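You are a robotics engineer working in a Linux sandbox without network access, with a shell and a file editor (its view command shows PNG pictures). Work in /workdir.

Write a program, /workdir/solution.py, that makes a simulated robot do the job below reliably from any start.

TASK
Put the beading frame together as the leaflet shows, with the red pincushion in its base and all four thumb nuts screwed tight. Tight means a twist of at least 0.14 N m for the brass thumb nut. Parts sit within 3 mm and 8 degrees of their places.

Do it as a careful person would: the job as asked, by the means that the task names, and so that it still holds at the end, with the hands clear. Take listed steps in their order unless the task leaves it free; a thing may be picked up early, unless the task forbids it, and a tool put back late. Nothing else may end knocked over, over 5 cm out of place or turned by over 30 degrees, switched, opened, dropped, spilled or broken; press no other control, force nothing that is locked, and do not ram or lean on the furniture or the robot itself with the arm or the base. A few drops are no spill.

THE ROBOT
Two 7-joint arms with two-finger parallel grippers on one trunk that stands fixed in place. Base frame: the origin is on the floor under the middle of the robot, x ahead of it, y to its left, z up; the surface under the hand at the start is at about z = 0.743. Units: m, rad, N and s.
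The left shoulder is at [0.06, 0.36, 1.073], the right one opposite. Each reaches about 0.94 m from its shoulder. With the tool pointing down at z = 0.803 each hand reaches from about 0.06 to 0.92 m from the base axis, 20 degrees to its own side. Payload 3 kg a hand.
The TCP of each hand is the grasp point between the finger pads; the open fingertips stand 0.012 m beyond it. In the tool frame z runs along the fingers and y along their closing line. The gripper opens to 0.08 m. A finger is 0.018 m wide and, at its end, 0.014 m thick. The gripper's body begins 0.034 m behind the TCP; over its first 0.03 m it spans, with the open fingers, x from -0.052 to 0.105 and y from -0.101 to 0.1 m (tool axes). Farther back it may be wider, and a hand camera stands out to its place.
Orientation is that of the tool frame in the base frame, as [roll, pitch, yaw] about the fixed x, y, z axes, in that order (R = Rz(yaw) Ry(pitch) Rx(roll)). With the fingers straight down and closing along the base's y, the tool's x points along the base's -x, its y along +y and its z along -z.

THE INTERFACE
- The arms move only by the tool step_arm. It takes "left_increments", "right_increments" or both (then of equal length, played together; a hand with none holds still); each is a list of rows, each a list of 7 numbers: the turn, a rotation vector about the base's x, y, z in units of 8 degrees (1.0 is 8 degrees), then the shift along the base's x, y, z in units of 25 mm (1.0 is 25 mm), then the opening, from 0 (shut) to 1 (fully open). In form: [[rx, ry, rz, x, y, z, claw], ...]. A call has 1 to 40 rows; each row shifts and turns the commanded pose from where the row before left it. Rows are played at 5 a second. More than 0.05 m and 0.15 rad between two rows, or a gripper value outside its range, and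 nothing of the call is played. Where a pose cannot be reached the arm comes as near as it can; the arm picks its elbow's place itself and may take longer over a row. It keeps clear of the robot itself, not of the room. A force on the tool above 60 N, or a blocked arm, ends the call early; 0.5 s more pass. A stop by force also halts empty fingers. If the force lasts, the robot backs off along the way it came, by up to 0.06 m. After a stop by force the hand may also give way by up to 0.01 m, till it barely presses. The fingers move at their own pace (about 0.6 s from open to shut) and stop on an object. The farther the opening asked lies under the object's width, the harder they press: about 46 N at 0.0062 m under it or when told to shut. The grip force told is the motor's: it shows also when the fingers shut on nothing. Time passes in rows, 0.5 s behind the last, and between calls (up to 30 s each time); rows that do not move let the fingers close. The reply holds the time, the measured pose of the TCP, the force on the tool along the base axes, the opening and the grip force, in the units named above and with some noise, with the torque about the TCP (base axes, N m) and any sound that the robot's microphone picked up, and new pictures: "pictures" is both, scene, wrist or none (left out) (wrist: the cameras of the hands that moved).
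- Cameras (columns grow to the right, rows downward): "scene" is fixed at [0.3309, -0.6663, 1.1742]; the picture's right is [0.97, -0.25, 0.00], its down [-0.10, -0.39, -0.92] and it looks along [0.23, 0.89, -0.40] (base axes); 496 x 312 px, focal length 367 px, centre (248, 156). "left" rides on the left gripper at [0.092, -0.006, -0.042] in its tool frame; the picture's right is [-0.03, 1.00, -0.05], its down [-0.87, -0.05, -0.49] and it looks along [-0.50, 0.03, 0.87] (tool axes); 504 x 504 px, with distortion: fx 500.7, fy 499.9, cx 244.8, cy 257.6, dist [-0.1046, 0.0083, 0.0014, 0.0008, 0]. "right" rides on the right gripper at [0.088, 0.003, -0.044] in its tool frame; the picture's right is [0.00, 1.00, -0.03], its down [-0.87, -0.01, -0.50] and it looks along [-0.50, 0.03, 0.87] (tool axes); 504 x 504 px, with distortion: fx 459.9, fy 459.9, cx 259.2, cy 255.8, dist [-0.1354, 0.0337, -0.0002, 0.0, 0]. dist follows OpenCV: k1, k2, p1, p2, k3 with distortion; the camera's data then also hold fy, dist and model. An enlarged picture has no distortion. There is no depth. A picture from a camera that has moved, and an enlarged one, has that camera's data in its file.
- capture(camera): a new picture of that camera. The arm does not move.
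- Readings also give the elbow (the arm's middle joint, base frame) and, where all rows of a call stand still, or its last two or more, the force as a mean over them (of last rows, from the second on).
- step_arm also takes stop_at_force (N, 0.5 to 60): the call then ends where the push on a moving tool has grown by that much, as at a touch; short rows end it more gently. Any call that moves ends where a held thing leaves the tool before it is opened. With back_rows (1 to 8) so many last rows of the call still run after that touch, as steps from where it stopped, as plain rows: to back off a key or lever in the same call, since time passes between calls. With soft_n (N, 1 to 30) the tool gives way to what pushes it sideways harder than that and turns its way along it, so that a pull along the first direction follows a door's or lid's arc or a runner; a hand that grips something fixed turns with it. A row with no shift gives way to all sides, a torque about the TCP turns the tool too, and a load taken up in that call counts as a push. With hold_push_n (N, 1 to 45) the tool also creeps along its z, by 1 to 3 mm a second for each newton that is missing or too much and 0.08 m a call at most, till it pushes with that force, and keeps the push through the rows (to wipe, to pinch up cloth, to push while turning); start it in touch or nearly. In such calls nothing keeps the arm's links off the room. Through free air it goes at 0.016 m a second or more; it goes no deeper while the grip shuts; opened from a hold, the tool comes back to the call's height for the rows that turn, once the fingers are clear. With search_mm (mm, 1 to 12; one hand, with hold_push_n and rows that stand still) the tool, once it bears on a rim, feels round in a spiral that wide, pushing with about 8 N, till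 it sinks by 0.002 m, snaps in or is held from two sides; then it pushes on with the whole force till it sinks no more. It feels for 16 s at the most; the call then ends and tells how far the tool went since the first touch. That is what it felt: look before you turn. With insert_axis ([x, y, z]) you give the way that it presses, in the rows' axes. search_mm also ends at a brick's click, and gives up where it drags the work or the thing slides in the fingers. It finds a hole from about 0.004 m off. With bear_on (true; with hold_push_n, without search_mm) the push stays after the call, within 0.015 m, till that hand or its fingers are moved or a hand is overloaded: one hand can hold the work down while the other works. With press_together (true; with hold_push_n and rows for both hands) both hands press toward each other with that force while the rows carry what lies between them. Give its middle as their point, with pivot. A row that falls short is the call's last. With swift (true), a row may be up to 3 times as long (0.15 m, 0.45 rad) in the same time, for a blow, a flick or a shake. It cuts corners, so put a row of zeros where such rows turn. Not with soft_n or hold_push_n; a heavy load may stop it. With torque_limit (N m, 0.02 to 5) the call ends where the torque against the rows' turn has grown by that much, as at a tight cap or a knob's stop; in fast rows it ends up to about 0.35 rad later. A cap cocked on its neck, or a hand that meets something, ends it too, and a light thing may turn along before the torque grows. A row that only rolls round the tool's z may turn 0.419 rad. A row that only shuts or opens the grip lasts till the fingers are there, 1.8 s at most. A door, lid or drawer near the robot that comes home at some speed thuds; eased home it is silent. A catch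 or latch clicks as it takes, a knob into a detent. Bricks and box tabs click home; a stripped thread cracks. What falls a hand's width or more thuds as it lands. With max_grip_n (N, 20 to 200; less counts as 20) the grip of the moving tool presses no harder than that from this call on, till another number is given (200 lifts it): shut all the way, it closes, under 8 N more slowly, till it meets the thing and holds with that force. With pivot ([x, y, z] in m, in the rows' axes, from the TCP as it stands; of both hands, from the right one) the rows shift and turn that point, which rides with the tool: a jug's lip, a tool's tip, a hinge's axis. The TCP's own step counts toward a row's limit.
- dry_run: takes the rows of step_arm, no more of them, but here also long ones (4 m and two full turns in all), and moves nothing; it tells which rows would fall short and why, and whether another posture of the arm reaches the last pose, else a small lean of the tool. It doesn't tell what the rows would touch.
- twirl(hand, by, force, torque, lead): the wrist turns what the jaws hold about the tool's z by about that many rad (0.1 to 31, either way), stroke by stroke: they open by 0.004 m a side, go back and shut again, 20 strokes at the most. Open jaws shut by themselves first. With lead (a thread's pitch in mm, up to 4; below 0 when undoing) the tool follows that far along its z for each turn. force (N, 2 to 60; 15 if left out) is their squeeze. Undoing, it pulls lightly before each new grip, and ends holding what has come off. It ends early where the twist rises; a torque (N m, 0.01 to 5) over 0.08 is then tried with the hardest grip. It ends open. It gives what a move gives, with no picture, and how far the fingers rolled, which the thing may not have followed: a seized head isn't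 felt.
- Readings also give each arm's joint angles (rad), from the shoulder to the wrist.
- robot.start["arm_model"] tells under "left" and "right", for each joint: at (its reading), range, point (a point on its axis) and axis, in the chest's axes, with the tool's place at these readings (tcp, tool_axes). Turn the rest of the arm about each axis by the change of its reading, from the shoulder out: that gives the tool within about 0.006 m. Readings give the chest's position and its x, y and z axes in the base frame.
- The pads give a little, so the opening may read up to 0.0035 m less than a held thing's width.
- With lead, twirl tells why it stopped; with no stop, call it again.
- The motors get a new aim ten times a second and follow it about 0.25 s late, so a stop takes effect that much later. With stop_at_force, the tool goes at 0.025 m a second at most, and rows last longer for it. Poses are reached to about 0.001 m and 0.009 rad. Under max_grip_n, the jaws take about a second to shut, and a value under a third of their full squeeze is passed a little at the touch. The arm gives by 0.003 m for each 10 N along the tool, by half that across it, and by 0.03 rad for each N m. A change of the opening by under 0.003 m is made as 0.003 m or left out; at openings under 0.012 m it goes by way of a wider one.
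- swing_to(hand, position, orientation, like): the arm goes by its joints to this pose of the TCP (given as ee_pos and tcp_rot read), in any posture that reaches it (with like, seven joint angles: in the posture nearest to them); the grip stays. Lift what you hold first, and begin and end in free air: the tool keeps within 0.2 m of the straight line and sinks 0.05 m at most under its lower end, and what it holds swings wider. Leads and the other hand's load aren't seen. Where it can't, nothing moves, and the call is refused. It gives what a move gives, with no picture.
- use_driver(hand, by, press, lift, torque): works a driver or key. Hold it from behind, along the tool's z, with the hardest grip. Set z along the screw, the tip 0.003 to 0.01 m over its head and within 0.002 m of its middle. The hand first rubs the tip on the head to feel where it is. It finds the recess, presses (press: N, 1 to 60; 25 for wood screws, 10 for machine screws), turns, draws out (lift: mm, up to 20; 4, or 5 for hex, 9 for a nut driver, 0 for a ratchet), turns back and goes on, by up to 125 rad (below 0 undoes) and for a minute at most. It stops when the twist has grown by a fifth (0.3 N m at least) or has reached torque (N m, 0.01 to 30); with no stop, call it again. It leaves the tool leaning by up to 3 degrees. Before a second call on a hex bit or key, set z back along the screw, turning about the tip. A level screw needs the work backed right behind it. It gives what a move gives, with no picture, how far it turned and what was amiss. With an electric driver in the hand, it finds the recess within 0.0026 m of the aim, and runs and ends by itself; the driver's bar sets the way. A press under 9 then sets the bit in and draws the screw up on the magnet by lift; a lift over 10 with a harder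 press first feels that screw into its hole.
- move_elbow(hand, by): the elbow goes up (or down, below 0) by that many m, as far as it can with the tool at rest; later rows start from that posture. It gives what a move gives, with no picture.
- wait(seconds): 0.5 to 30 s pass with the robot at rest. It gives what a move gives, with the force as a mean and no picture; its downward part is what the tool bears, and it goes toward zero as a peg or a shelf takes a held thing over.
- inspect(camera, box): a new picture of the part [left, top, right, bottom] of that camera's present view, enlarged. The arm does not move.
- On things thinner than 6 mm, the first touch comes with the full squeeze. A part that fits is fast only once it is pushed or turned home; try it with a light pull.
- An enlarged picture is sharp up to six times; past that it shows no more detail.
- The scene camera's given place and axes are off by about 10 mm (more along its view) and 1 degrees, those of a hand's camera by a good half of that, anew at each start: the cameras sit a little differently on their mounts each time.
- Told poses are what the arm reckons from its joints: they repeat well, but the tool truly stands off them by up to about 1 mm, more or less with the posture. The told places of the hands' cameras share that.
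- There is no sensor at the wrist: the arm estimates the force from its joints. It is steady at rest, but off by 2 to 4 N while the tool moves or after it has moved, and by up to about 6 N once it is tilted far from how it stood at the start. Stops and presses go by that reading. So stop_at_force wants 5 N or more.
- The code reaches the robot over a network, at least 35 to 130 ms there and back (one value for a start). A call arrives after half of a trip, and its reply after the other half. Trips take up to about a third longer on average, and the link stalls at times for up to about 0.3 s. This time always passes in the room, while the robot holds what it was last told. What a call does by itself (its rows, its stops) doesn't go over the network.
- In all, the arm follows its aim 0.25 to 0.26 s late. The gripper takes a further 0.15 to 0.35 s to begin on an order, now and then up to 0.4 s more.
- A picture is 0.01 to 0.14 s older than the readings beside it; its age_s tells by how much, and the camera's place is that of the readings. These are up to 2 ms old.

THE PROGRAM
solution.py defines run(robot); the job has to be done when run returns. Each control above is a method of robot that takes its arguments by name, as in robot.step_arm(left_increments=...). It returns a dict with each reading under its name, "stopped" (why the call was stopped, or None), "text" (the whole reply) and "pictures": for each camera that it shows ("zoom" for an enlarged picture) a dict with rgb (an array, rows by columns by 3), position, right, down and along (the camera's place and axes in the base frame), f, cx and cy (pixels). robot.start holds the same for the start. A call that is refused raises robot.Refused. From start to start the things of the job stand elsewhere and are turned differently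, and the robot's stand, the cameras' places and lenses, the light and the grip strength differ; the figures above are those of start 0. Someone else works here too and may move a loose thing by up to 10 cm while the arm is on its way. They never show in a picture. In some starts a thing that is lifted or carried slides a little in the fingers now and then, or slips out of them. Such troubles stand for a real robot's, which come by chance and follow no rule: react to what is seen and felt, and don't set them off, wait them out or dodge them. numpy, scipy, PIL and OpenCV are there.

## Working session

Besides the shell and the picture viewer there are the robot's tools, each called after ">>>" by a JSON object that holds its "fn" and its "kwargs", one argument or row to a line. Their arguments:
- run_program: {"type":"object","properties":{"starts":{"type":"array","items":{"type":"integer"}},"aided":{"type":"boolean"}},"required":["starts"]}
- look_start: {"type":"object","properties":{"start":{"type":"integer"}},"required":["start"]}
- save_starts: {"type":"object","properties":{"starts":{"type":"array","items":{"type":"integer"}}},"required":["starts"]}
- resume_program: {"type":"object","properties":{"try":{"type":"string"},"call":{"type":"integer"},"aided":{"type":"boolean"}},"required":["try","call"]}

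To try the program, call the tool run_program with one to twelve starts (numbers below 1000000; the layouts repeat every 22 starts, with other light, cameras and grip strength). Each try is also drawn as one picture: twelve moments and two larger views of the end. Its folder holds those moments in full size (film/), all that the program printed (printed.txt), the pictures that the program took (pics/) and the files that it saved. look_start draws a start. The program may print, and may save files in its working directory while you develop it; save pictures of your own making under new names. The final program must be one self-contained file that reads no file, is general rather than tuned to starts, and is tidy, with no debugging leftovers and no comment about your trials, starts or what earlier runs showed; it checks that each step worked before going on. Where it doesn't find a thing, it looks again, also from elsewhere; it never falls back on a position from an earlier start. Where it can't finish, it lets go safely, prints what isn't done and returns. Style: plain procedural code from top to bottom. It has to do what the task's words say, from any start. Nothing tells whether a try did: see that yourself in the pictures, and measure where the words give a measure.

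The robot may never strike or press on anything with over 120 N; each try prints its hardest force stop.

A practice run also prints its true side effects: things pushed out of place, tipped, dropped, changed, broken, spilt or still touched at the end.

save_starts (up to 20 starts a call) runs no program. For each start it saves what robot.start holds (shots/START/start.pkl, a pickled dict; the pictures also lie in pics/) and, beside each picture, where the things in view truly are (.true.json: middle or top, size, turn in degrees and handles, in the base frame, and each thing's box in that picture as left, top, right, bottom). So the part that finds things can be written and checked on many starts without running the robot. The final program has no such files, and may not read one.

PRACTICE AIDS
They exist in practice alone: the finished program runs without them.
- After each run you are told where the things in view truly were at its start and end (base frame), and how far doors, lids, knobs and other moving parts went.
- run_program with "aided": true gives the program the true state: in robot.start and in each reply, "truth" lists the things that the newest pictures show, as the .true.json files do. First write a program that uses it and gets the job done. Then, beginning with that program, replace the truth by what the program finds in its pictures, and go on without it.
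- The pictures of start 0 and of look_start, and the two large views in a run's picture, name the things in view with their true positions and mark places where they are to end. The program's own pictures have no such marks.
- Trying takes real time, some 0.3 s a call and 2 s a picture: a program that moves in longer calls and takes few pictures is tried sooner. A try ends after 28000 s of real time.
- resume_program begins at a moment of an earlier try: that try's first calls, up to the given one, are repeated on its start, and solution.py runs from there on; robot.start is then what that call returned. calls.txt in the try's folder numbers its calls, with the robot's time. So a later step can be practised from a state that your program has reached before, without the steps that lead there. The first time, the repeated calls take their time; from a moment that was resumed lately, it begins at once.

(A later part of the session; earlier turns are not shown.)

```bash
cd /workdir && cat src/30_cam.py src/40_fit.py src/50_relief.py
```

```text
# ---------------------------------------------------------------- cameras

def told_frame(picture):
    left, _, right = np.linalg.svd(np.array([picture["right"], picture["down"], picture["along"]]).T)
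    return pose(picture["position"], left @ right)


def camera_in_tool(job, hand):
    told = np.mean(job["told_mounts"][hand], axis=0)
    left, _, right = np.linalg.svd(rot_of(told))
    return pose(place_of(told), left @ right) @ job["mount_error"][hand]


def raw_pixels(job, hand, tool, points):
    """Where the points lie in the hand camera's whole picture at that tool pose."""
    lens = job["lens"][hand]
    local = apply(inverse(tool @ camera_in_tool(job, hand)), points)
    flat = local[..., :2] / np.maximum(local[..., 2:], 0.01)
    radius = np.minimum(dot(flat, flat), 1.0)[..., None]
    k1, k2 = lens.get("dist", (0, 0))[:2]
    return flat * (1 + k1 * radius + k2 * radius ** 2) * lens["f"] + [lens["cx"], lens["cy"]]


def open_pixels(job, hand, view, tool, with_load=True):
    """1 for the pixels that neither the fingers nor their load cover, else 0."""
    box = grid(*[(-1, 1)] * 3)
    aside = job["now"][hand + "_grip_width"] / 2
    blocks = [grid((-0.011, 0.011), side * np.array([aside, aside + 0.022]), (-0.034, 0.014)) for side in (-1, 1)]
    if with_load and (held := holding(job, hand)):
        blocks += [apply(held["frame"], middle + box * (half + 0.002)) for _, middle, half in job["shapes"][held["kind"]]["solids"]]
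    mask = np.ones(view["rgb"].shape[:2], np.float32)
    for block in blocks:
        cv2.fillConvexPoly(mask, cv2.convexHull(np.int32(np.clip(project(view, apply(tool, block)), -3e4, 3e4))), 0)
    return mask


def picture(job, hand, points=None, of_load=False):
    """An undistorted picture from the hand's camera, enlarged to the points if there are any."""
    if not job["at_rest"]:
        call(job, "wait", seconds=0.8)
    size = np.array(job["lens"][hand]["rgb"].shape[1::-1])
    low, side = np.zeros(2), size.min()
    if points is not None:
        pixels = np.clip(raw_pixels(job, hand, tool_pose(job, hand), points), 0, size)
        side = np.clip(np.ptp(pixels, axis=0).max(), side / 5, side)
        low = np.clip((pixels.min(0) + pixels.max(0) - side) / 2, 0, size - side)
    shot = call(job, "inspect", camera=hand, box=[int(v) for v in (*low, *(low + side))])["pictures"]["zoom"]
    told = told_frame(shot)
    job["told_mounts"][hand].append(inverse(tool_pose(job, hand)) @ told)
    view = {"rgb": np.asarray(shot["rgb"]), "hand": hand, "told": told, "frame": told @ job["mount_error"][hand],
            "f": shot["f"], "centre": np.array([shot["cx"], shot["cy"]]) - 0.5, "joints": joint_axes(job, hand)}
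    return {**view, "open": open_pixels(job, hand, view, tool_pose(job, hand), not of_load)}


def project(view, points):
    local = (points - place_of(view["frame"])) @ rot_of(view["frame"])
    return local[..., :2] / np.maximum(local[..., 2:], 1e-3) * view["f"] + view["centre"]


def on_level(view, pixels, z):
    """Where the rays through the pixels meet the height z."""
    flat = (np.asarray(pixels, float) - view["centre"]) / view["f"]
    rays = rotate(view["frame"], np.concatenate([flat, np.ones_like(flat[..., :1])], -1))
    eye = place_of(view["frame"])
    return eye + rays * (z - eye[2]) / np.minimum(rays[..., 2:], -0.05)


def in_picture(view, pixels, margin=2):
    return np.all((pixels > margin) & (pixels < np.array(view["rgb"].shape[1::-1]) - 1 - margin), axis=-1)


def shows(view, points, margin=4):
    pixels = project(view, points)
    return in_picture(view, pixels, margin) & (sample(view["open"], pixels) > 0.5)


def looking(job, hand, eye, target, roll=0.0):
    """The tool pose that puts the camera at eye, looking at the target."""
    along = unit(np.asarray(target, float) - eye)
    level = np.stack([np.cos(roll), np.sin(roll), np.zeros_like(roll)], -1)
    right = unit(np.cross(level, along))
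    frame = pose(eye, np.stack(np.broadcast_arrays(right, np.cross(along, right), along), -1))
    return frame @ inverse(camera_in_tool(job, hand))


def parked(job, hand):
    return job["aim"][hand][2, 3] > 1.45


def park(job, hand):
    """Takes the hand high up before its shoulder, out of the other arm's way."""
    if not parked(job, hand):
        (travel if "maps" in job else cruise_to)(job, hand, pose([0.45, 0.36 * SIDE[hand], 1.2], DOWN))
        move(job, hand, pose([0.31, 0.38 * SIDE[hand], 1.5], DOWN), exact=False)


def survey(job):
    """Overlapping pictures from high above, as far to each side of the base as the kit may lie."""
    views, best = [], (job["base"], None, 9.0) if "base" in job else (pose([0.68, 0, 0]), None, 0.0)
    for hand, extent in (("left", 0.33), ("right", 0.42)):
        park(job, OTHER[hand])
        park(job, hand)
        for index in range(8 if hand == "left" else 6):
            aside, farther = 0.10 + 0.07 * index, 0.6 * np.clip(best[0][0, 3] - 0.66, 0, 0.15)
            if index > 3 and (best[2] < 0.1 or aside > SIDE[hand] * best[0][1, 3] + extent):
                break
            eye_x, eye_z, target_x = (0.42, 1.30, 0.55) if index % 2 else (0.56, 1.26, 0.74)
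            eye = np.array([eye_x + farther, SIDE[hand] * aside, eye_z])
            target = [target_x + farther, SIDE[hand] * (0.03 + 0.09 * index), NOMINAL_TABLE]
            cruise_to(job, hand, within_reach(hand, looking(job, hand, eye, target)))
            views.append(picture(job, hand))
            best = max(best, spot_base(views[-1]), key=lambda found: found[2])
    return views, best[0] if best[2] > 0.1 else None


def views_round_base(job, hand, base):
    """Pictures of the base from several sides, with the hand pointing at it and rolling about its own axis."""
    target, side, views = place_of(base), SIDE[hand], []
    corners = apply(base, grid([-0.125, 0.125], [-0.095, 0.095], [0]))
    leans = grid(np.linspace(-0.8, 0.8, 17), np.linspace(-0.8, 0.8, 17), [0])
    leans = leans[length(leans) <= 0.81]
    for distance, lean, rolls in ((0.31, (0, 0), (1.4, 0, -1.5, -3)), (0.33, (0.5, -0.3), (-2.2,)),
                                  (0.42, (0.4, 0.5), (-2.8, -0.8, 1.2)), (0.33, (-0.3, 0.5), (0,))):
        options = []
        for extra in (0, 0.04, 0.08, 0.12, 0.16):
            along = unit(leans - Z)
            tips = target - (distance + extra) * along
            tools = np.array([rolled(hand, tips, along, roll) for roll in rolls])
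            lowest = tips[:, 2] - 0.1 * length(along[:, :2]) + 0.03
            misfit = length(leans[:, :2] - np.multiply(lean, [1, -side])) + 3 * extra
            misfit += 10 * np.maximum(strain(hand, tools).max(0) - 0.8, 0) + 100 * np.maximum(1.05 - np.minimum(lowest, tips[:, 2] - 0.012), 0)
            options.append((misfit.min(), tools[:, misfit.argmin()]))
        for tool in min(options, key=lambda option: option[0])[1]:
            cruise_to(job, hand, tool)
            views.append(picture(job, hand, corners))
    return views


def new_job(robot):
    job = {"robot": robot, "now": dict(robot.start), "lens": dict(robot.start["pictures"]), "at_rest": True, "held": None,
           "mount_error": {hand: np.eye(4) for hand in HANDS}, "opening": {hand: FULL_OPENING for hand in HANDS},
           "wall": (shoulder("left") + 0.2 * Y, Y)}
    job["aim"] = {hand: tool_pose(job, hand) for hand in HANDS}
    job["told_mounts"] = {hand: [inverse(job["aim"][hand]) @ told_frame(job["lens"][hand])] for hand in HANDS}
    return job


# ---------------------------------------------------------------- fitting shapes to the edges in pictures

MIX = np.float32([[1 / 3, 1 / 3, 1 / 3], [1.3, -1.3, 0], [0.5, 0.5, -1]])


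def shades(view, blur):
    """Brightness and two colour differences, blurred by about that many pixels."""
    level = int(np.clip(np.round(2 * np.log2(max(blur, 0.1) / 0.7)), 0, 7))
    cache = view.setdefault("shades", {})
    if level not in cache:
        cache[level] = cv2.GaussianBlur(cv2.transform(np.float32(view["rgb"]), MIX), (0, 0), 0.7 * 2 ** (level / 2))
    return cache[level]


def sample(image, pixels):
    flat = pixels.reshape(-1, 2).astype(np.float32)
    rows = np.resize(flat, (len(flat) // 1024 + 1, 1024, 2))
    values = cv2.remap(image, rows, None, cv2.INTER_LINEAR, borderMode=cv2.BORDER_REPLICATE)
    return values.reshape((-1,) + image.shape[2:])[:len(flat)].reshape(pixels.shape[:-1] + image.shape[2:])


def hidden(points, eye, solids):
    """Whether the solids block the way from the points to the eye."""
    ways = np.multiply.outer(np.geomspace(1.2 * MM, 0.12, 26), unit(eye - points))
    return (distance_to(solids, points + ways) < -0.2 * MM).any(0)


def visible_edges(shape, frame, eye):
    """Edge samples that face the eye: their places, their sideways directions as seen from there, their kinds."""
    eye = apply(inverse(frame), eye)
    sight = unit(eye - shape["points"])
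    first, second = (dot(normal, sight) for normal in shape["normals"])
    keep = np.flatnonzero(np.where(shape["kinds"] == OUTLINE, first * second < 0, np.maximum(first, second) > 0.1))
    keep = keep[~hidden(shape["points"][keep], eye, shape["solids"])]
    across = np.where((shape["kinds"] == OUTLINE)[:, None], sum(shape["normals"]), np.cross(shape["directions"], sight))
    across = unit(across - dot(across, sight)[:, None] * sight)
    corner = sum(shape["normals"])
    out = np.where((first * second < 0)[:, None], across * np.sign(dot(across, corner))[:, None], unit(corner))
    points = shape["points"] + (shape["kinds"] == ROUNDED)[:, None] * ROUNDING * (out - corner)
    return apply(frame, points[keep]), rotate(frame, across[keep]), shape["kinds"][keep]


def measure_edges(view, points, across, kinds, reach):
    """How far sideways of each sample the picture shows an edge, and how plainly (0 to 1)."""
    pixel = np.median(length(points - place_of(view["frame"]))) / view["f"]
    reach = max(reach, 1.5 * pixel)
    blur = max(0.7 * pixel, reach / 7)
    offsets = np.linspace(-1.2, 1.2, 25) * reach
    along = unit(np.cross(across, points - place_of(view["frame"])))[:, None] * blur
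    line = points[:, None] + across[:, None] * offsets[:, None]
    image = shades(view, blur / pixel)
    step = across[:, None] * blur
    a, b, c, d = (sample(image, project(view, line + i * step + j * along)) for i in (-1, 1) for j in (-1, 1))
    change, drift = (c + d - a - b) / 2, (b + d - a - c) / 2
    strength = np.where((kinds == RIM)[:, None], change[..., 0], length(change)) - 0.7 * length(drift)
    before, middle, after = strength[:, :-2], strength[:, 1:-1], strength[:, 2:]
    plain = np.where((middle >= before) & (middle > after), np.maximum(middle, 0), 0)
    plain = plain ** 2 / (plain ** 2 + 7.0 ** 2)
    best = np.arange(len(points)), (plain * np.maximum(middle, 0) ** 0.25 * np.exp(-(offsets[1:-1] / reach) ** 2)).argmax(1)
    fine = (after[best] - before[best]) / np.maximum(2 * (2 * middle[best] - before[best] - after[best]), 1e-6)
    return offsets[1:-1][best[1]] + np.clip(fine, -0.5, 0.5) * 0.1 * reach, plain[best], pixel


def collect_edges(views, shape, frame, reach, covers=()):
    """Per view: (view, places, sideways directions, offsets, plainness, pixel size) of the shape's edges."""
    found = []
    for view in views:
        eye = place_of(view["frame"])
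        points, across, kinds = visible_edges(shape, frame, eye)
        keep = shows(view, points)
        for solids, where in covers:
            keep[keep] = ~hidden(apply(inverse(where), points[keep]), apply(inverse(where), eye), solids)
        if keep.sum() > 5:
            found.append((view, points[keep], across[keep], *measure_edges(view, points[keep], across[keep], kinds[keep], reach)))
    return found


def robust_step(rows, offsets, weights, noise, slack, drift):
    """Least squares that discounts outliers and keeps drift + step within about slack."""
    step = np.zeros(rows.shape[1])
    for widen in (3, 2, 1, 1):
        trust = weights / noise ** 2 / (1 + ((offsets - rows @ step) / (widen * noise)) ** 2) ** 2 / 6
        step = np.linalg.solve(rows.T @ (rows * trust[:, None]) + np.diag(slack ** -2.0),
                               rows.T @ (trust * offsets) - drift / slack ** 2)
    return step


def motion_rows(points, across, frame):
    """How a turn and shift of the frame, in its own axes, moves each point sideways."""
    return np.c_[np.cross(points - place_of(frame), across) @ rot_of(frame), across @ rot_of(frame)]


def fit(views, shape, guess, reaches, slack, covers=(), pivot=np.eye(4)):
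    """Refines a pose, by about slack in the pivot's axes. Gives it and the share of edges that the pictures confirm."""
    frame, drift = guess, np.zeros(6)
    for reach in reaches:
        found = collect_edges(views, shape, frame, reach * MM, covers)
        if not found:
            return guess, 0.0
        points, across, offsets, plain = (np.concatenate([edges[k] for edges in found]) for k in (1, 2, 3, 4))
        noise = np.concatenate([np.full(len(edges[1]), max(0.3 * reach * MM, 0.5 * edges[5])) for edges in found])
        rows = motion_rows(points, across, frame @ pivot)
        step = robust_step(rows, offsets, plain, noise, np.asarray(slack), drift)
        frame, drift = nudged(frame @ pivot, step) @ inverse(pivot), drift + step
    return frame, float(np.mean(plain * np.exp(-0.5 * ((offsets - rows @ step) / (1.3 * noise)) ** 2)))


def peaks(image, spacing, count):
    rows, columns = np.nonzero(image == ndimage.maximum_filter(image, spacing))
    order = np.argsort(-image[rows, columns])[:count]
    return rows[order], columns[order]


def dark_spots(view, width, z, count=40):
    """Places of the small dark spots in a picture, taken to lie at height z, and their contrast."""
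    blur = 0.3 * width * view["f"] * -view["frame"][2, 2] / (view["frame"][2, 3] - z)
    light = cv2.GaussianBlur(np.log(view["rgb"].astype(np.float32).mean(-1) + 12), (0, 0), 0.6 * blur)
    size = 2 * int(2.8 * blur + 1) + 1
    depth = cv2.morphologyEx(light, cv2.MORPH_BLACKHAT, np.ones((size, size), np.uint8))
    for line in (np.ones((1, size)), np.ones((size, 1)), np.eye(size), np.eye(size)[::-1]):
        depth = np.minimum(depth, cv2.morphologyEx(light, cv2.MORPH_BLACKHAT, line.astype(np.uint8)))
    depth = cv2.GaussianBlur(depth, (0, 0), blur)
    rows, columns = peaks(depth, size, count)
    return on_level(view, np.c_[columns, rows], z), depth[rows, columns]


def spot_base(view):
    """A rough pose of the base from the pattern of its five sockets in one picture, and how plain that is."""
    spots, contrast = dark_spots(view, 12.5 * MM, NOMINAL_TABLE + 25 * MM)
    half_angle = np.arctan2(65, 95)
    best = None, None, 0.0
    for (middle, centre), (_, corner) in itertools.permutations(enumerate(spots), 2):
        arm = corner - centre
        if 0.092 < length(arm) < 0.135:
            other = turn(-2 * half_angle * Z) @ arm
            gaps = length(spots - (centre + np.array([arm, -arm, other, -other]))[:, None])
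            members = [middle, *gaps.argmin(1)]
            score = np.sort(contrast[members])[:3].mean() * np.exp(-(gaps.min(1).max() / 0.006) ** 2)
            if score > best[2]:
                best = pose(centre, turn((np.arctan2(arm[1], arm[0]) - half_angle) * Z)), length(arm) / 0.1151, score
    return best


def sight_sockets(view, base, scale):
    """Which of the base's sockets a picture shows, and where they are in the camera's frame."""
    sockets = np.array([hole[1] for hole in DRAWINGS["base"]["holes"]]) * MM * scale
    spots, contrast = dark_spots(view, 12.5 * MM, base[2, 3])
    misses = spots - apply(base, sockets)[:, None]
    merit = contrast * np.exp(-(length(misses) / 0.025) ** 2)
    seen = (merit.max(1) > 0.05) & in_picture(view, project(view, spots[merit.argmax(1)]), 15)
    if seen.sum() < 3:
        return None
    pixels = project(view, spots[merit.argmax(1)][seen])
    change = least_squares(lambda c: np.r_[(project(view, apply(nudged(base, c), sockets[seen])) - pixels).ravel(), 30 * c],
                           np.zeros(6)).x
    frame, score = fit([dict(view)], rims_only(make_shape(DRAWINGS["base"], scale)), nudged(base, change), (3, 2, 1, 1), [0.05] * 6)
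    return (seen, apply(inverse(view["frame"]) @ frame, sockets[seen])) if score > 0.55 else None


def calibrate(job, views, base):
    """Finds how both hand cameras truly sit, the base's pose and the kit's scale from pictures of the base."""
    sockets, scale = np.array([hole[1] for hole in DRAWINGS["base"]["holes"]]) * MM, 0.965
    sightings = [(view, *found) for view in views if (found := sight_sockets(view, base, scale))]
    if any(sum(view["hand"] == hand for view, *_ in sightings) < 5 for hand in HANDS):
        return False
    errors = {hand: np.eye(4) for hand in HANDS}
    # Unknowns: the base and its scale, each hand's camera mount and joint offsets, and a little jitter per picture.
    slack = np.r_[1e-6, 1e-6, [0.05] * 5, np.tile([0.02] * 6 + [0.0015] * 6, 2),
                  np.tile([0.0002] * 3 + [0.0001] * 3, len(sightings))]
    for noise in (20, 5, 3, 2, 2):
        rows, offsets = [], []
        for index, (view, seen, local) in enumerate(sightings):
            camera, first = view["told"] @ errors[view["hand"]], 7 + 12 * HANDS.index(view["hand"])
            points = apply(base, sockets[seen] * scale)
            for axis in rot_of(camera).T[:2]:
                across = unit(np.cross(rotate(camera, local), axis))
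                block = np.zeros((len(points), len(slack)))
                block[:, :7] = np.c_[motion_rows(points, across, base), dot(points - place_of(base), across)]
                for column in (first, 31 + 6 * index):
                    block[:, column:column + 6] = -motion_rows(points, across, camera)
                for joint, (direction, pivot) in enumerate(view["joints"][:6]):
                    block[:, first + 6 + joint] = -dot(np.cross(direction, points - pivot), across)
                rows.append(block)
                offsets.append(dot(apply(camera, local) - points, across))
        step = robust_step(np.vstack(rows), np.concatenate(offsets), 5000.0, noise * MM, slack, 0)
        errors = {hand: nudged(errors[hand], step[7 + 12 * k:13 + 12 * k]) for k, hand in enumerate(HANDS)}
        base, scale = nudged(base, step[:6]), scale * (1 + step[6])
    for view in views:
        view["frame"] = view["told"] @ errors[view["hand"]]
    job.update(mount_error=errors, base=base, scale=scale, table=base[2, 3] - 26 * MM * scale,
               shapes={kind: make_shape(drawing, scale, skin=True) for kind, drawing in DRAWINGS.items()})
    return True


def only(shape, keep):
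    """The shape with some of its edge samples."""
    return {**shape, **{key: shape[key][keep] for key in ("points", "directions", "kinds")},
            "normals": tuple(normal[keep] for normal in shape["normals"])}


def rims_only(shape):
    return only(shape, shape["kinds"] == RIM)




# ---------------------------------------------------------------- the heights of everything on the table

def new_area(corner, size, cell):
    """A grid of cells on the table, with the homography from (column, row) to (x, y)."""
    return {"corner": np.asarray(corner), "cell": cell, "counts": tuple(int(round(side / cell)) for side in size),
            "mapping": np.array([[0, cell, corner[0]], [cell, 0, corner[1]], [0, 0, 1]])}


def cell_places(area):
    return np.moveaxis(np.indices(area["counts"]), 0, -1) * area["cell"] + area["corner"]


def warped(image, mapping, counts, how=cv2.INTER_LINEAR):
    return cv2.warpPerspective(image, mapping, counts[1::-1], flags=how | cv2.WARP_INVERSE_MAP)


def at_height(places, z):
    return np.concatenate([places[..., :2], np.broadcast_to(np.asarray(z)[..., None], places.shape[:-1] + (1,))], -1)


def level_mapping(view, z, shrink=1):
    """The homography from (x, y) at height z to the pixels of the shrunk picture."""
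    centre = (view["centre"] + 0.5) / shrink - 0.5
    lens = np.array([[view["f"] / shrink, 0, centre[0]], [0, view["f"] / shrink, centre[1]], [0, 0, 1]])
    return lens @ rot_of(view["frame"]).T @ np.c_[X, Y, z * Z - place_of(view["frame"])]


def surface_heights(view, others, table, top):
    """Per pixel of the shrunk picture: the height at which the other pictures match it best, and whether they do."""
    above = view["frame"][2, 3] - table
    nearness = np.r_[np.arange(0.36, 0.9, 0.03), np.arange(1, 1 / max(1 - top / above, 0.3), 8 / view["f"])]
    levels, costs = table + above - above / nearness, []
    for z in levels:
        back, misfits = inverse(level_mapping(view, z, 3)), []
        for other in others:
            seen = warped(other["small"], level_mapping(other, z, 3) @ back, view["small"].shape)
            change = seen - view["small"]
            broad = cv2.blur(change, (9, 9))
            misfit = abs(change - broad) + 0.5 * np.maximum(abs(broad) - np.float32([0.12, 0.06, 0.08, 0]), 0)
            misfit = np.minimum(cv2.transform(misfit, np.float32([[1, 1, 1, 0]])), 0.25)
            misfits.append(np.where(seen[..., 3] > 0.99, cv2.blur(misfit, (5, 5)), np.float32(0.09)))
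        cost = np.sort(misfits, axis=0)[:3].mean(0)
        costs.append(0.6 * cost + 0.4 * cv2.blur(cost, (13, 13)) + 0.004 * (abs(z - table) > 1e-4))
    return np.float32(np.dstack([levels[np.argmin(costs, axis=0)], (np.min(costs, axis=0) < 0.085) * view["small"][..., 3]]))


def measure_relief(views, area, table, top):
    """The area with the heights of what stands on it. What no picture shows to be free counts as taken."""
    for view in views:
        shrunk = cv2.resize(np.float32(view["rgb"]), None, fx=1 / 3, fy=1 / 3, interpolation=cv2.INTER_AREA)
        view["small"] = np.dstack([cv2.GaussianBlur(np.log(shrunk + 20) @ MIX.T, (0, 0), 0.7), cv2.erode(cv2.resize(view["open"], shrunk.shape[1::-1]), np.ones((9, 9)))])
    even_out(views, at_height(cell_places(area)[::3, ::3], table))
    levels, step = np.linspace(top / 30, top, 30, retstep=True)
    free, taken = np.zeros((2, len(levels), *area["counts"]), np.float32)
    for view in views:
        others = sorted(views, key=lambda other: length(place_of(other["frame"]) - place_of(view["frame"])))[1:8]
        surface = surface_heights(view, others, table, top)
        for index, level in enumerate(levels):
            mapping = level_mapping(view, table + level, 3) @ area["mapping"]
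            height, sure = cv2.split(warped(surface, mapping, area["counts"], cv2.INTER_NEAREST))
            over = (table + level - height) / step
            free[index] += sure * (over > 0.5)
            taken[index] += sure * (over <= 0.5) * np.where(over > -3, 1, 0.15)
    solid = (taken > free) & (taken >= 2)
    unseen = np.cumprod(free <= taken, axis=0) > 0
    heights = ndimage.median_filter(((solid | unseen) * levels[:, None, None]).max(0), 3)
    return {**area, "heights": table + heights}


def even_out(views, places):
    """Takes the differences of exposure and colour cast out of the shrunk pictures."""
    pixels = [project(view, places) for view in views]
    shades_seen = [sample(view["small"], (where + 0.5) / 3 - 0.5)[..., :3] for view, where in zip(views, pixels)]
    inside = [in_picture(view, where) for view, where in zip(views, pixels)]
    rows, gaps = [np.ones(len(views))], [np.zeros(3)]
    for a, b in itertools.combinations(range(len(views)), 2):
        if (both := inside[a] & inside[b]).sum() > 200:
            rows.append(np.eye(len(views))[a] - np.eye(len(views))[b])
            gaps.append(np.median((shades_seen[a] - shades_seen[b])[both], axis=0))
    for view, cast in zip(views, np.linalg.lstsq(np.array(rows), np.array(gaps), rcond=None)[0]):
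        view["small"][..., :3] -= cast
```

```bash
cd /workdir && cat src/55_find.py src/60_room.py
```

```text
# ---------------------------------------------------------------- finding the parts

# The ways a part can rest: its turn from upright in degrees, and the number of headings worth trying.
RESTS = {"cushion": [(0, 1), (67, 16), (90, 16), (180, 1)], "leg": [(0, 24), (90, 60)], "slat": [(0, 120), (90, 120)],
         "roller": [(0, 180), (90, 180)], "base": [(0, 240)],
         "nut": [(0, 1), (180, 1), (90, 16), (40, 12), (140, 12)]}
# How far a fit may turn (rad) and shift (m) a part from its guess, in the part's own axes.
SLACK = {kind: (*turns, 0.005, 0.005, 0.005) for kind, turns in (
    ("cushion", (0.04, 0.12, 0.01)), ("leg", (0.05, 0.05, 0.3)), ("slat", (0.05, 0.1, 0.1)),
    ("roller", (0.3, 0.1, 0.1)), ("nut", (0.1, 0.1, 0.01)), ("base", (1e-6, 1e-6, 0.05)))}
COUNTS = {"cushion": 1, "leg": 4, "slat": 2, "roller": 2, "nut": 4}
# How many turns about its own z leave a part looking the same; round parts are given 24.
FOLDS = {"cushion": 24, "leg": 4, "slat": 2, "roller": 2, "nut": 24, "base": 2}


def resting(shape, rot, place):
    """The pose in which the shape, so turned, stands on the place with its main body over it."""
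    lowest = (shape["points"] @ rot[2]).min()
    return pose(place - (rot @ shape["solids"][0][1]) * [1, 1, 0] - lowest * Z, rot)


def middle_of(job, part):
    return apply(part["frame"], job["shapes"][part["kind"]]["solids"][0][1])


def edge_spectra(views, area, table, levels):
    """Per level, the Fourier transform of the edges that the pictures share there, as doubled angles."""
    total = [np.zeros((*area["counts"], 3), np.float32) for _ in levels]
    for view in views:
        to_picture = level_mapping(view, table, 1) @ area["mapping"]
        blur = 0.6 * area["cell"] * view["f"] / (view["frame"][2, 3] - table)
        flat = warped(shades(dict(view), blur), to_picture, area["counts"])
        valid = cv2.erode(warped(view["open"], to_picture, area["counts"]), np.ones((5, 5)))
        slope = cv2.Sobel(flat, -1, 0, 1) / 4 + 1j * cv2.Sobel(flat, -1, 1, 0) / 4
        edge = (slope ** 2).sum(-1) / ((abs(slope) ** 2).sum(-1) + 14.0 ** 2) * valid
        field = np.float32(np.dstack([edge.real, edge.imag, valid]))
        for layer, z in zip(total, levels):
            layer += warped(field, inverse(to_picture) @ level_mapping(view, z, 1) @ area["mapping"], area["counts"])
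    for index, layer in enumerate(total):
        total[index] = fft2((layer[..., 0] + 1j * layer[..., 1]) / (layer[..., 2] + np.float32(0.5)))
    return total


def match_outline(shape, rots, spectra, area, table, levels):
    """Poses in which the outline of the shape, as seen from above, best matches the shared edges."""
    best, source = np.zeros(area["counts"], np.float32), np.zeros(area["counts"], int)
    frames = []
    for rot in rots:
        frame = resting(shape, rot, table * Z)
        points, across, _ = visible_edges(shape, frame, np.array([0.01, 0.02, 50]))
        level = abs(points[:, 2] - np.quantile(points[:, 2], 0.3)) < 0.009
        points, across = points[level], across[level]
        stencil, cells = np.zeros(area["counts"], np.complex64), points[:, :2] / area["cell"]
        for corner in grid([0, 1], [0, 1]):
            near = np.floor(cells).astype(int) + corner
            np.add.at(stencil, tuple((near % area["counts"]).T),
                      np.prod(1 - abs(cells - near), axis=1) * (across[:, 0] + 1j * across[:, 1]) ** 2 / len(points))
        stencil = np.conj(fft2(stencil))
        for spectrum, rise in zip(spectra, levels - np.median(points[:, 2])):
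            if -0.003 < rise < 0.032:
                score = ifft2(spectrum * stencil).real
                source[score > best] = len(frames)
                best = np.maximum(best, score)
                frames.append(shifted(frame, rise * Z))
    return [(best[cell], shifted(frames[source[cell]], at_height(area["corner"] + np.multiply(cell, area["cell"]), 0)))
            for cell in zip(*peaks(best, 9, 150))]


def match_studs(job, views, area):
    """Poses of legs that would stand under the thin upright steel things in the pictures."""
    total, count = np.zeros((2, *area["counts"]), np.float32)
    for view in views:
        size = 2 * int(0.007 * view["f"] / (view["frame"][2, 3] - job["table"] - 0.1)) + 1
        yellow = cv2.GaussianBlur(np.log(np.float32(view["rgb"]) + 20) @ MIX[2], (0, 0), size / 12)
        steel = np.minimum(cv2.morphologyEx(yellow, cv2.MORPH_BLACKHAT, np.ones((size, size))), 0.25)
        for rise in (0.084, 0.09, 0.096, 0.102):
            mapping = level_mapping(view, job["table"] + rise * job["scale"]) @ area["mapping"]
            total += warped(steel * view["open"], mapping, area["counts"])
            count += warped(view["open"], mapping, area["counts"])
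    places = cell_places(area)[peaks(total / (count + 3), 11, 12)]
    return [pose(at_height(place, job["table"] + 0.02 * job["scale"]), turn(heading * DEG * Z)) for place in places for heading in (0, 30, 60)]


def redness(view):
    if "redness" not in view:
        red, green, blue = cv2.split(np.log(np.float32(view["rgb"]) + 10))
        view["redness"] = np.clip((red - green - 0.5 * abs(green - blue) - 0.35) / 0.3, 0, 1) * view["open"]
    return view["redness"]


def match_red(job, views, area):
    """The middles of the round red things that the pictures share."""
    rises, scores = np.array([0.015, 0.025, 0.035, 0.047]), []
    for rise in rises:
        total = sum(warped(np.dstack([redness(view), view["open"]]), level_mapping(view, job["table"] + rise) @ area["mapping"], area["counts"])
                    for view in views)
        share = total[..., 0] / (total[..., 1] + 0.5)
        scores.append(cv2.GaussianBlur(share, (0, 0), 6) - 1.3 * cv2.GaussianBlur(share, (0, 0), 15))
    best, level = np.max(scores, axis=0), np.argmax(scores, axis=0)
    return [at_height(cell_places(area)[cell], job["table"] + rises[level[cell]]) for cell in zip(*peaks(best, 21, 12)) if best[cell] > 0.06]


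def red_middle(views, place):
    """Where the lines of sight to the middles of the red patches round the place meet."""
    for _ in range(3):
        sums, pull = 0.02 * np.eye(3), 0.02 * place
        for view in views:
            eye, red = place_of(view["frame"]), redness(view)
            pixels = np.argwhere(red > 0.5)[:, ::-1]
            pixels = pixels[length(pixels - project(view, place)) < 0.03 * view["f"] / length(place - eye)]
            if len(pixels) > 20:
                sight = unit(on_level(view, (pixels.min(0) + pixels.max(0) + 2 * pixels.mean(0)) / 4, place[2]) - eye)
                sums, pull = sums + np.eye(3) - np.outer(sight, sight), pull + eye - dot(eye, sight) * sight
        place = np.linalg.solve(sums, pull)
    return place


def red_match(views, shape, frame):
    """From 0 to 1: how well the red in the pictures covers the pincushion's ball and nothing else round it."""
    both, either = 0.0, 1.0
    for view in views:
        eye, middle = apply(inverse(frame), place_of(view["frame"])), shape["solids"][0][1]
        rays = unit(middle + rotate(inverse(frame) @ view["frame"], grid(*[np.linspace(-0.033, 0.033, 20)] * 2, [0])) - eye)
        points = eye + rays * (length(middle - eye) + np.linspace(-0.04, 0.015, 23))[:, None, None]
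        ball, wood = (distance_to(solids, points) < 0 for solids in (shape["solids"][:1], shape["solids"][1:]))
        ends = apply(frame, points[-1])
        expected, seen = (ball > np.cumsum(wood, axis=0)).any(0), sample(redness(view), project(view, ends)) > 0.5
        covered = 0.35 * (ball.any(0) & ~expected & ~seen)
        both += ((expected & seen) + covered)[shows(view, ends)].sum()
        either += ((expected | seen) + covered)[shows(view, ends)].sum()
    return float(np.clip((both / either - 0.35) / 0.35, 0, 1))


def colour_match(views, kind, shape, frame):
    """From 0 to 1: how well the pictures show the colour of that kind of part at the pose."""
    if kind == "cushion":
        return red_match(views, shape, frame)
    _, middle, half = shape["solids"][0]
    points = apply(frame, middle + grid(*[(-0.6, 0.6)] * 3) * half)
    seen = [sample(view["rgb"], pixels)[in_picture(view, pixels)] for view in views for pixels in [project(view, points)]]
    red, green, blue = np.vstack(seen + [np.zeros((1, 3))]).T + 5.0
    if kind == "nut":
        fits = (green > 1.7 * blue) & (red > 0.95 * green) & (red < 2.3 * green) | (np.minimum(red, green) > 215)
    elif kind == "roller":
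        fits = (red < 1.35 * green) & (green < 1.25 * red) & (green < 1.8 * blue) & (blue < 1.25 * green) & (green > 45)
    elif kind == "base":
        fits = red > 0.9 * green
    else:
        fits = (red > green) & (green > 1.08 * blue) & (red < 2.2 * green) & (red > 45)
    return min(1.0, 1.8 * fits.mean())


def views_of(views, place, count=5):
    """The pictures that show the place from nearest."""
    showing = [view for view in views if shows(view, place, 12)]
    return sorted(showing, key=lambda view: length(place_of(view["frame"]) - place))[:count]


def search(job, views, kinds, corner, size):
    """Sightings of parts of those kinds in that region of the table, the most convincing first."""
    area, table = new_area(corner, size, 2 * MM), job["table"]
    levels = table + np.arange(0.008, 0.09, 0.005)
    spectra, sightings = edge_spectra(views, area, table, levels), []
    for place in match_red(job, views, area) if "cushion" in kinds else ():
        if len(near := views_of(views, place, 4)) > 1:
            sightings.append(dict(zip(("frame", "score"), examine(job, near, "cushion", pose(place - 0.019 * Z))), kind="cushion"))
    for kind in [kind for kind in kinds if kind != "cushion"]:
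        shape = job["shapes"][kind]
        guesses = match_studs(job, views, area) if kind == "leg" else []
        for tilt, headings in RESTS[kind]:
            same = FOLDS[kind] if tilt == 0 or kind in ("slat", "roller") else 1
            rots = turn(np.arange(0, 1 / same, 1 / headings)[:, None] * 2 * np.pi * Z) @ turn(tilt * DEG * X)
            matches = [(score * colour_match(views_of(views, place_of(frame)), kind, shape, frame), frame)
                       for score, frame in match_outline(shape, rots, spectra, area, table, levels)]
            guesses += [frame for _, frame in sorted(matches, key=lambda match: -match[0])[:COUNTS.get(kind, 0) + 6]]
        for guess in guesses:
            near = views_of(views, place_of(guess))
            frame, score = fit(near, shape, guess, (6, 5, 4, 3, 2, 2), SLACK[kind])
            likelihood = 0.88 if kind == "nut" and frame[2, 2] < 0.95 else 1.0
            sightings.append({"kind": kind, "frame": frame, "score": likelihood * score * colour_match(near, kind, shape, frame)})
    return sorted(sightings, key=lambda sighting: -sighting["score"])


def overlaps(job, part, other):
    """Whether two parts would take up the same room."""
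    for one, two in ((part, other), (other, part)):
        _, middle, half = job["shapes"][one["kind"]]["solids"][0]
        core = middle + grid(*(np.linspace(-1, 1, 9) * (size - 0.003) for size in half)) * 0.85
        if (distance_to(job["shapes"][two["kind"]]["solids"], apply(inverse(two["frame"]) @ one["frame"], core)) < 0).any():
            return True
    return False


def distinct(job, sightings, known):
    """The sightings that collide neither with a known part nor with a more convincing sighting."""
    kept = []
    for sighting in sightings:
        if not any(overlaps(job, sighting, other) for other in known + kept):
            kept.append(sighting)
    return kept




def levelled(job, kind, frame):
    """A round part's pose with a level x axis, and exactly upright or upside down where it nearly is."""
    if FOLDS[kind] < 24:
        return frame
    axis, middle = frame[:3, 2], job["shapes"][kind]["solids"][0][1]
    tilt = np.arccos(np.round(axis[2]) if abs(axis[2]) > 0.97 else axis[2])
    rot = turn(np.arctan2(axis[0], -axis[1]) * Z) @ turn(tilt * X)
    return pose(apply(frame, middle) - rot @ middle, rot)


def mark_bonus(job, views, kind, frame):
    """Positive where a nut's hole or the pincushion's green button shows as the pose has it, else negative."""
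    shape = job["shapes"][kind]
    if kind == "nut":
        facing = [view for view in views if dot(unit(place_of(frame) - place_of(view["frame"])), frame[:3, 2]) > 0.3]
        return 0.6 * (fit(facing, rims_only(shape), frame, (1, 0.7), [0.001] * 6)[1] - 0.3) if facing else 0.0
    if kind == "cushion":
        button = apply(frame, shape["solids"][-1][1] + ring(8) * 0.003)
        colours = np.vstack([np.float32(sample(view["rgb"], project(view, button))) for view in views])
        return 0.2 * np.mean(colours[:, 1] > colours[:, 0])
    return 0.0


def examine(job, views, kind, guess):
    """The exact pose of a part in close pictures, and how well they confirm it. Tries the ways it may lie."""
    shape = job["shapes"][kind]
    middle = shape["solids"][0][1]
    guesses = [guess]
    if FOLDS[kind] == 24:
        rots = [turn(heading * Z) @ turn(tilt * DEG * X) for tilt, count in RESTS[kind]
                for heading in np.arange(count) * 2 * np.pi / count]
        place = red_middle(views, apply(guess, middle)) if kind == "cushion" else apply(guess, middle)
        guesses += [resting(shape, rot, at_height(place, max(job["table"], place[2] + ((shape["points"] - middle) @ rot[2]).min()))) for rot in rots]
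    elif kind == "roller":
        guesses += [guess @ pose(rot=turn(roll * DEG * X)) for roll in range(20, 180, 20)]
    rough = sorted((fit(views, shape, frame, (7, 5, 3, 2, 1.5), SLACK[kind]) for frame in guesses), key=lambda found: -found[1])
    guesses = [frame for frame, _ in rough[:5]]
    if kind == "nut":
        guesses += [frame @ pose(middle, turn(np.pi * X)) for frame in guesses]
    fine = [fit(views, shape, frame, (3, 2, 1.5, 1, 0.7, 0.7), SLACK[kind]) for frame in guesses]
    frame, score = max(fine, key=lambda found: found[1] + mark_bonus(job, views, kind, found[0]))
    if FOLDS[kind] == 24:
        frame, score = fit(views, shape, levelled(job, kind, frame), (2, 1.5, 1, 0.7), [1e-6] * 3 + [0.003] * 3)
    return frame, score * colour_match(views, kind, shape, frame)


# ---------------------------------------------------------------- keeping clear of things

MAP = new_area((0.1, -0.85), (1.1, 1.9), 2 * MM)
SIDE_ROOM = 0.58
# Points on the gripper's body, on its camera and on the box opposite, in the tool's frame.
PALM = MM * np.vstack([grid([x], np.linspace(-98, 98, count), [z]) for x, z, count in
                       [(0, -34, 23)] + [(side * x, z, count) for side in (-1, 1) for x, z, count in
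                                         ((7, -34, 23), (14, -34, 23), (21, -41, 23), (27, -52, 15), (32, -70, 11), (32, -95, 9))]]
                      + [grid([x], [-17, -6, 6, 17], [z]) for x, z in ((50, -68), (72, -53), (83, -47), (94, -41), (102, -52), (109, -63))]
                      + [grid([-32, -43, -53], [-15, -5, 5, 15], [-41]), grid([-53], [-15, -5, 5, 15], [-60, -80])])


def finger_points(opening):
    """Points on both fingers, in the tool's frame."""
    outline = [(0, 12, 14)] + [(side * x, z, thickness) for side in (-1, 1)
                               for x, z, thickness in ((5, 11.7, 14), (9, 7.5, 14), (10, -7, 15), (11, -22, 21))]
    return np.vstack([grid([x * MM], side * (opening / 2 + np.linspace(0, thickness * MM, 5)), [z * MM])
                      for x, z, thickness in outline for side in (-1, 1)])


def arm_points(hand, tools):
    """The middles of balls that cover the wrist and the forearm, which bulges toward the robot's middle."""
    along = tools[..., :3, 2]
    elbow, wrist, forearm, outward = arm_shape(hand, place_of(tools), along)
    points = [place_of(tools) - back * along for back in (0.14, 0.18, 0.22, 0.25)] + [elbow]
    for back, aside, rise in ((0, 0.01, 0), (0, 0.067, 0), (0.06, 0.075, 0.01), (0.12, 0.07, 0.02), (0.18, 0.05, 0.01), (0.23, 0, 0), (0.3, 0, 0)):
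        points.append(wrist - back * forearm + aside * SIDE[hand] * np.cross(along, outward) + rise * Z)
    return np.stack(points, -2)


def cells_of(area, points):
    cells = np.rint((points[..., :2] - area["corner"]) / area["cell"]).astype(int)
    return tuple(np.moveaxis(np.clip(cells, 0, np.array(area["counts"]) - 1), -1, 0))


def room_under(points, heights, area=MAP):
    return points[..., 2] - heights[cells_of(area, points)]


def grown(heights, by):
    steps = round(by / MAP["cell"])
    squared = cv2.dilate(heights, np.ones((3, 3)), iterations=round(0.41 * steps))
    return cv2.dilate(squared, cv2.getStructuringElement(cv2.MORPH_CROSS, (3, 3)), iterations=steps - round(0.41 * steps))


def skin_of(job, part):
    return apply(part["frame"], job["shapes"][part["kind"]]["skin"])


def heights_of(job, parts):
    heights = np.full(MAP["counts"], job["table"], np.float32)
    for part in parts:
        skin = skin_of(job, part)
        np.maximum.at(heights, cells_of(MAP, skin), np.float32(skin[:, 2]))
    return heights


def seat_frame(job, seat):
    return job["base"] @ seat["local"]


def seated_part(job, seat):
    return {"kind": seat["kind"], "frame": seat_frame(job, seat), "seat": seat}


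def assembled(job):
    """The base and the parts that are in their seats."""
    return [{"kind": "base", "frame": job["base"]}] + [seated_part(job, seat) for seat in job["seats"] if seat["filled"]]


def built_shape(job):
    """The base and the large bodies of the parts in their seats, as one shape."""
    solids = list(DRAWINGS["base"]["solids"])
    for seat in job["seats"]:
        rot, place = rot_of(seat["local"]), place_of(seat["local"]) / (MM * job["scale"])
        solids += [(form, place + rot @ middle, abs(rot) @ half) for form, middle, half in DRAWINGS[seat["kind"]]["solids"]
                   if seat["filled"] and max(half) >= 20]
    return make_shape({**DRAWINGS["base"], "solids": solids}, job["scale"])


def same_part(one, two):
    return one["kind"] == two["kind"] and length(place_of(one["frame"]) - place_of(two["frame"])) < 0.008


def find_wall(job, views):
    """A point at the foot of the wall where the table ends on the left, and the direction into the wall."""
    origin, normals = at_height(place_of(job["base"]), job["table"]), turn(np.arange(-35, 36)[:, None] * DEG * Z) @ Y
    distances, along = np.arange(0.42, 0.85, 0.004), np.linspace(-0.4, 0.2, 40)
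    points = origin + normals[:, None, None] * distances[:, None, None] + np.cross(normals, Z)[:, None, None] * along[:, None]
    total, count = 0, 0
    for view in views:
        seen, shade = shows(view, points), np.log(sample(cv2.blur(np.float32(view["rgb"]), (3, 3)), project(view, points)) + 20) @ MIX.T
        both = seen[:, 4:] & seen[:, :-4]
        total, count = total + (shade[:, 4:] - shade[:, :-4]) * both[..., None], count + both
    steps = total / np.maximum(count, 1)[..., None]
    scores = length((steps / (length(steps)[..., None] + 0.1)).mean(2))
    angle, distance = np.unravel_index(scores.argmax(), scores.shape)
    return (origin + normals[angle] * distances[distance + 2], normals[angle]) if scores.max() > 0.4 else (origin + SIDE_ROOM * Y, Y)


def heights_in(job, views):
    relief = measure_relief(views, new_area(MAP["corner"], np.multiply(MAP["counts"], MAP["cell"]), 5 * MM), job["table"], 0.3)
    return np.float32(relief["heights"][cells_of(relief, cell_places(MAP))])


def map_things(job, views):
    """Maps the heights of all things that are not parts of the kit."""
    job["things"] = heights_in(job, views)
    # The strip between the robot and the nearest bare cells is out of view, but also off the table.
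    bare = job["things"] < job["table"] + 0.02
    job["things"][:int(np.median(bare.argmax(0)[bare.any(0)])) + 12] = job["table"]
    job["wall"] = find_wall(job, views)
    job["things"][wall_gap(job, at_height(cell_places(MAP), 0.0)) < 0.015] = 2.0
    for part in assembled(job):
        unmap(job, part)


def unmap(job, part):
    """Takes a part of the kit out of the map of the other things."""
    things, levels = job["things"], skin_of(job, part)[:, 2]
    halo = grown(heights_of(job, [part]), 0.034 if part["kind"] == "leg" else 0.024) > job["table"] + MM
    if FOLDS[part["kind"]] == 24:
        halo &= cv2.morphologyEx(things, cv2.MORPH_OPEN, np.ones((17, 17))) < levels.max() + 0.06
    things[halo] = np.minimum(things[halo], levels.min() + 0.005)


def obstacles(job, without=None, parts=None):
    """Height maps, grown by the room that fingers, gripper and arm need."""
    parts = heights_of(job, [part for part in parts or job["loose"] + assembled(job) if not (without and same_part(part, without))])
    both = np.maximum(parts, job["things"])
    return {"parts": parts, "near parts": grown(parts, 0.004), "things": grown(job["things"], 0.008),
            "all": grown(both, 0.01), "wide": np.maximum(grown(parts, 0.02), grown(job["things"], 0.04)),
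            "arm": np.max([grown(both, radius) + drop for radius, drop in ((0.066, 0.025), (0.054, 0.045), (0.034, 0.056))], axis=0)}


def moving_points(job, hand):
    """Points on the gripper, the fingers and what they hold, in the tool's frame."""
    points = [PALM[::2], finger_points(job["now"][hand + "_grip_width"])[::2]]
    if held := holding(job, hand):
        points.append(apply(held["frame"], job["shapes"][held["kind"]]["points"][::7]))
    return np.vstack(points)


def headroom(job, hand, tools, layer):
    """The least height of the hand, its load and the arm above the mapped things, per tool pose."""
    return np.minimum(room_under(apply(tools, moving_points(job, hand)), job["maps"][layer]).min(-1),
                      room_under(arm_points(hand, tools), job["maps"]["arm"]).min(-1))


def within_reach(hand, tools):
    """The tool poses, drawn toward the shoulder or away from it where the arm needs that."""
    for _ in range(4):
        wrist = arm_shape(hand, place_of(tools), tools[..., :3, 2])[1] - shoulder(hand)
        excess = np.maximum(length(wrist) - LONGEST_SPAN, 0) - np.maximum(0.25 - length(wrist[..., :2]), 0)
        tools = shifted(tools, -unit(wrist * [1, 1, 0]) * excess[..., None])
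    return tools


def travel(job, hand, goal):
    """Goes up, across and down to the goal, no higher than is needed to clear everything."""
    start = job["aim"][hand]
    routes = []
    for height in np.arange(min(start[2, 3], goal[2, 3], 1.2), 1.22, 0.02):
        ends = within_reach(hand, np.array([shifted(tool, Z * max(height - tool[2, 3], 0)) for tool in (start, goal)]))
        across = within_reach(hand, tool_path(hand, *ends))
        upright = np.concatenate([tool_path(hand, start, ends[0]), tool_path(hand, goal, ends[1])])
        slanted = upright[length(upright[:, None, :2, 3] - [start[:2, 3], goal[:2, 3]]).min(1) > 0.008]
        room = headroom(job, hand, np.concatenate([ends, across]), "wide").min()
        room = min(room - 0.025, headroom(job, hand, np.concatenate([ends, slanted]), "all").min())
        routes.append((min(room, 0), height, ends[0], across))
        if room > 0:
            break
    *_, top, across = max(routes, key=lambda route: route[:2])
    if length(place_of(top) - place_of(start)) > 2 * MM:
        move(job, hand, top)
    cruise(job, hand, across)
    if apart(job["aim"][hand], across[-1]):
        move(job, hand, across[-1])
    if not np.allclose(job["aim"][hand], goal, atol=1e-4):
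        move(job, hand, goal)


def vantage_points(job, hand, points, rot, nearest):
    """Tool poses from which the camera sees the points, with what speaks against each, and its lines of sight."""
    centre, mount = points.mean(0), camera_in_tool(job, hand)
    outward = unit((centre - shoulder(hand)) * [1, 1, 0])
    rots = np.array([rot] + [rot_of(rolled(hand, centre + 0.1 * Z, unit(lean * outward - Z), roll))
                             for lean in (0, 0.5) for roll in (1.2, 0, -1.5, -3)])
    rays = unit(grid(np.linspace(-0.42, 0.42, 7), np.linspace(-0.36, 0.24, 5), [1]))
    spots = apply(mount, np.vstack([rays * nearest * farther for farther in (1, 1.2, 1.45, 1.75, 2.2)]))
    tools = pose(centre - rotate(pose(rot=rots), spots), rots[:, None]).reshape(-1, 4, 4)
    misfit = np.repeat(np.arange(len(rots)) > 0, len(spots)) * 1.5
    keep = np.flatnonzero((strain(hand, tools) < 0.95) & (tools[:, 2, 3] < 1.3))
    keep = keep[headroom(job, hand, tools[keep], "all") > 0.02]
    tools, eyes = tools[keep], place_of(tools[keep] @ mount)
    camera = {**job["lens"][hand], "frame": mount, "centre": np.array([job["lens"][hand][key] for key in ("cx", "cy")])}
    lost = ~shows({**camera, "open": open_pixels(job, hand, camera, np.eye(4))}, apply(inverse(tools), points))
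    sights = unit(eyes - centre)
    blocked = (room_under(centre + sights[:, None] * np.arange(0.07, 0.2, 0.01)[:, None], job["maps"]["all"]) < 0).any(1)
    misfit = misfit[keep] + 4 * lost.mean(1) + blocked + 0.7 * length(eyes - centre) / nearest + 4 * np.maximum(0.75 - sights[:, 2], 0)
    if holding(job, hand) and job["held"]["kind"] == "nut":
        # A nut that fell inside the frame would be out of the fingers' reach.
        misfit += 1.5 * np.all(abs(apply(inverse(job["base"]), place_of(tools))[:, :2]) < (0.1, 0.07), axis=1)
    return tools, misfit, sights


def look_at(job, hand, groups, rot, count, nearest=0.16):
    """Pictures of each group of points from some well-separated places, with the tool turned as given if it can be."""
    tools, misfit, sights = vantage_points(job, hand, np.vstack(groups), rot, nearest)
    if not len(tools):
        raise RuntimeError("there is no place to look from")
    chosen, views = [], []
    for _ in range(count):
        chosen.insert(0, misfit.argmin())
        misfit = misfit + 2.5 * np.exp(-length(sights - sights[chosen[0]]) / 0.3)
    for tool in tools[chosen]:
        travel(job, hand, tool)
        views += [picture(job, hand, group) for group in groups]
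    return views
```

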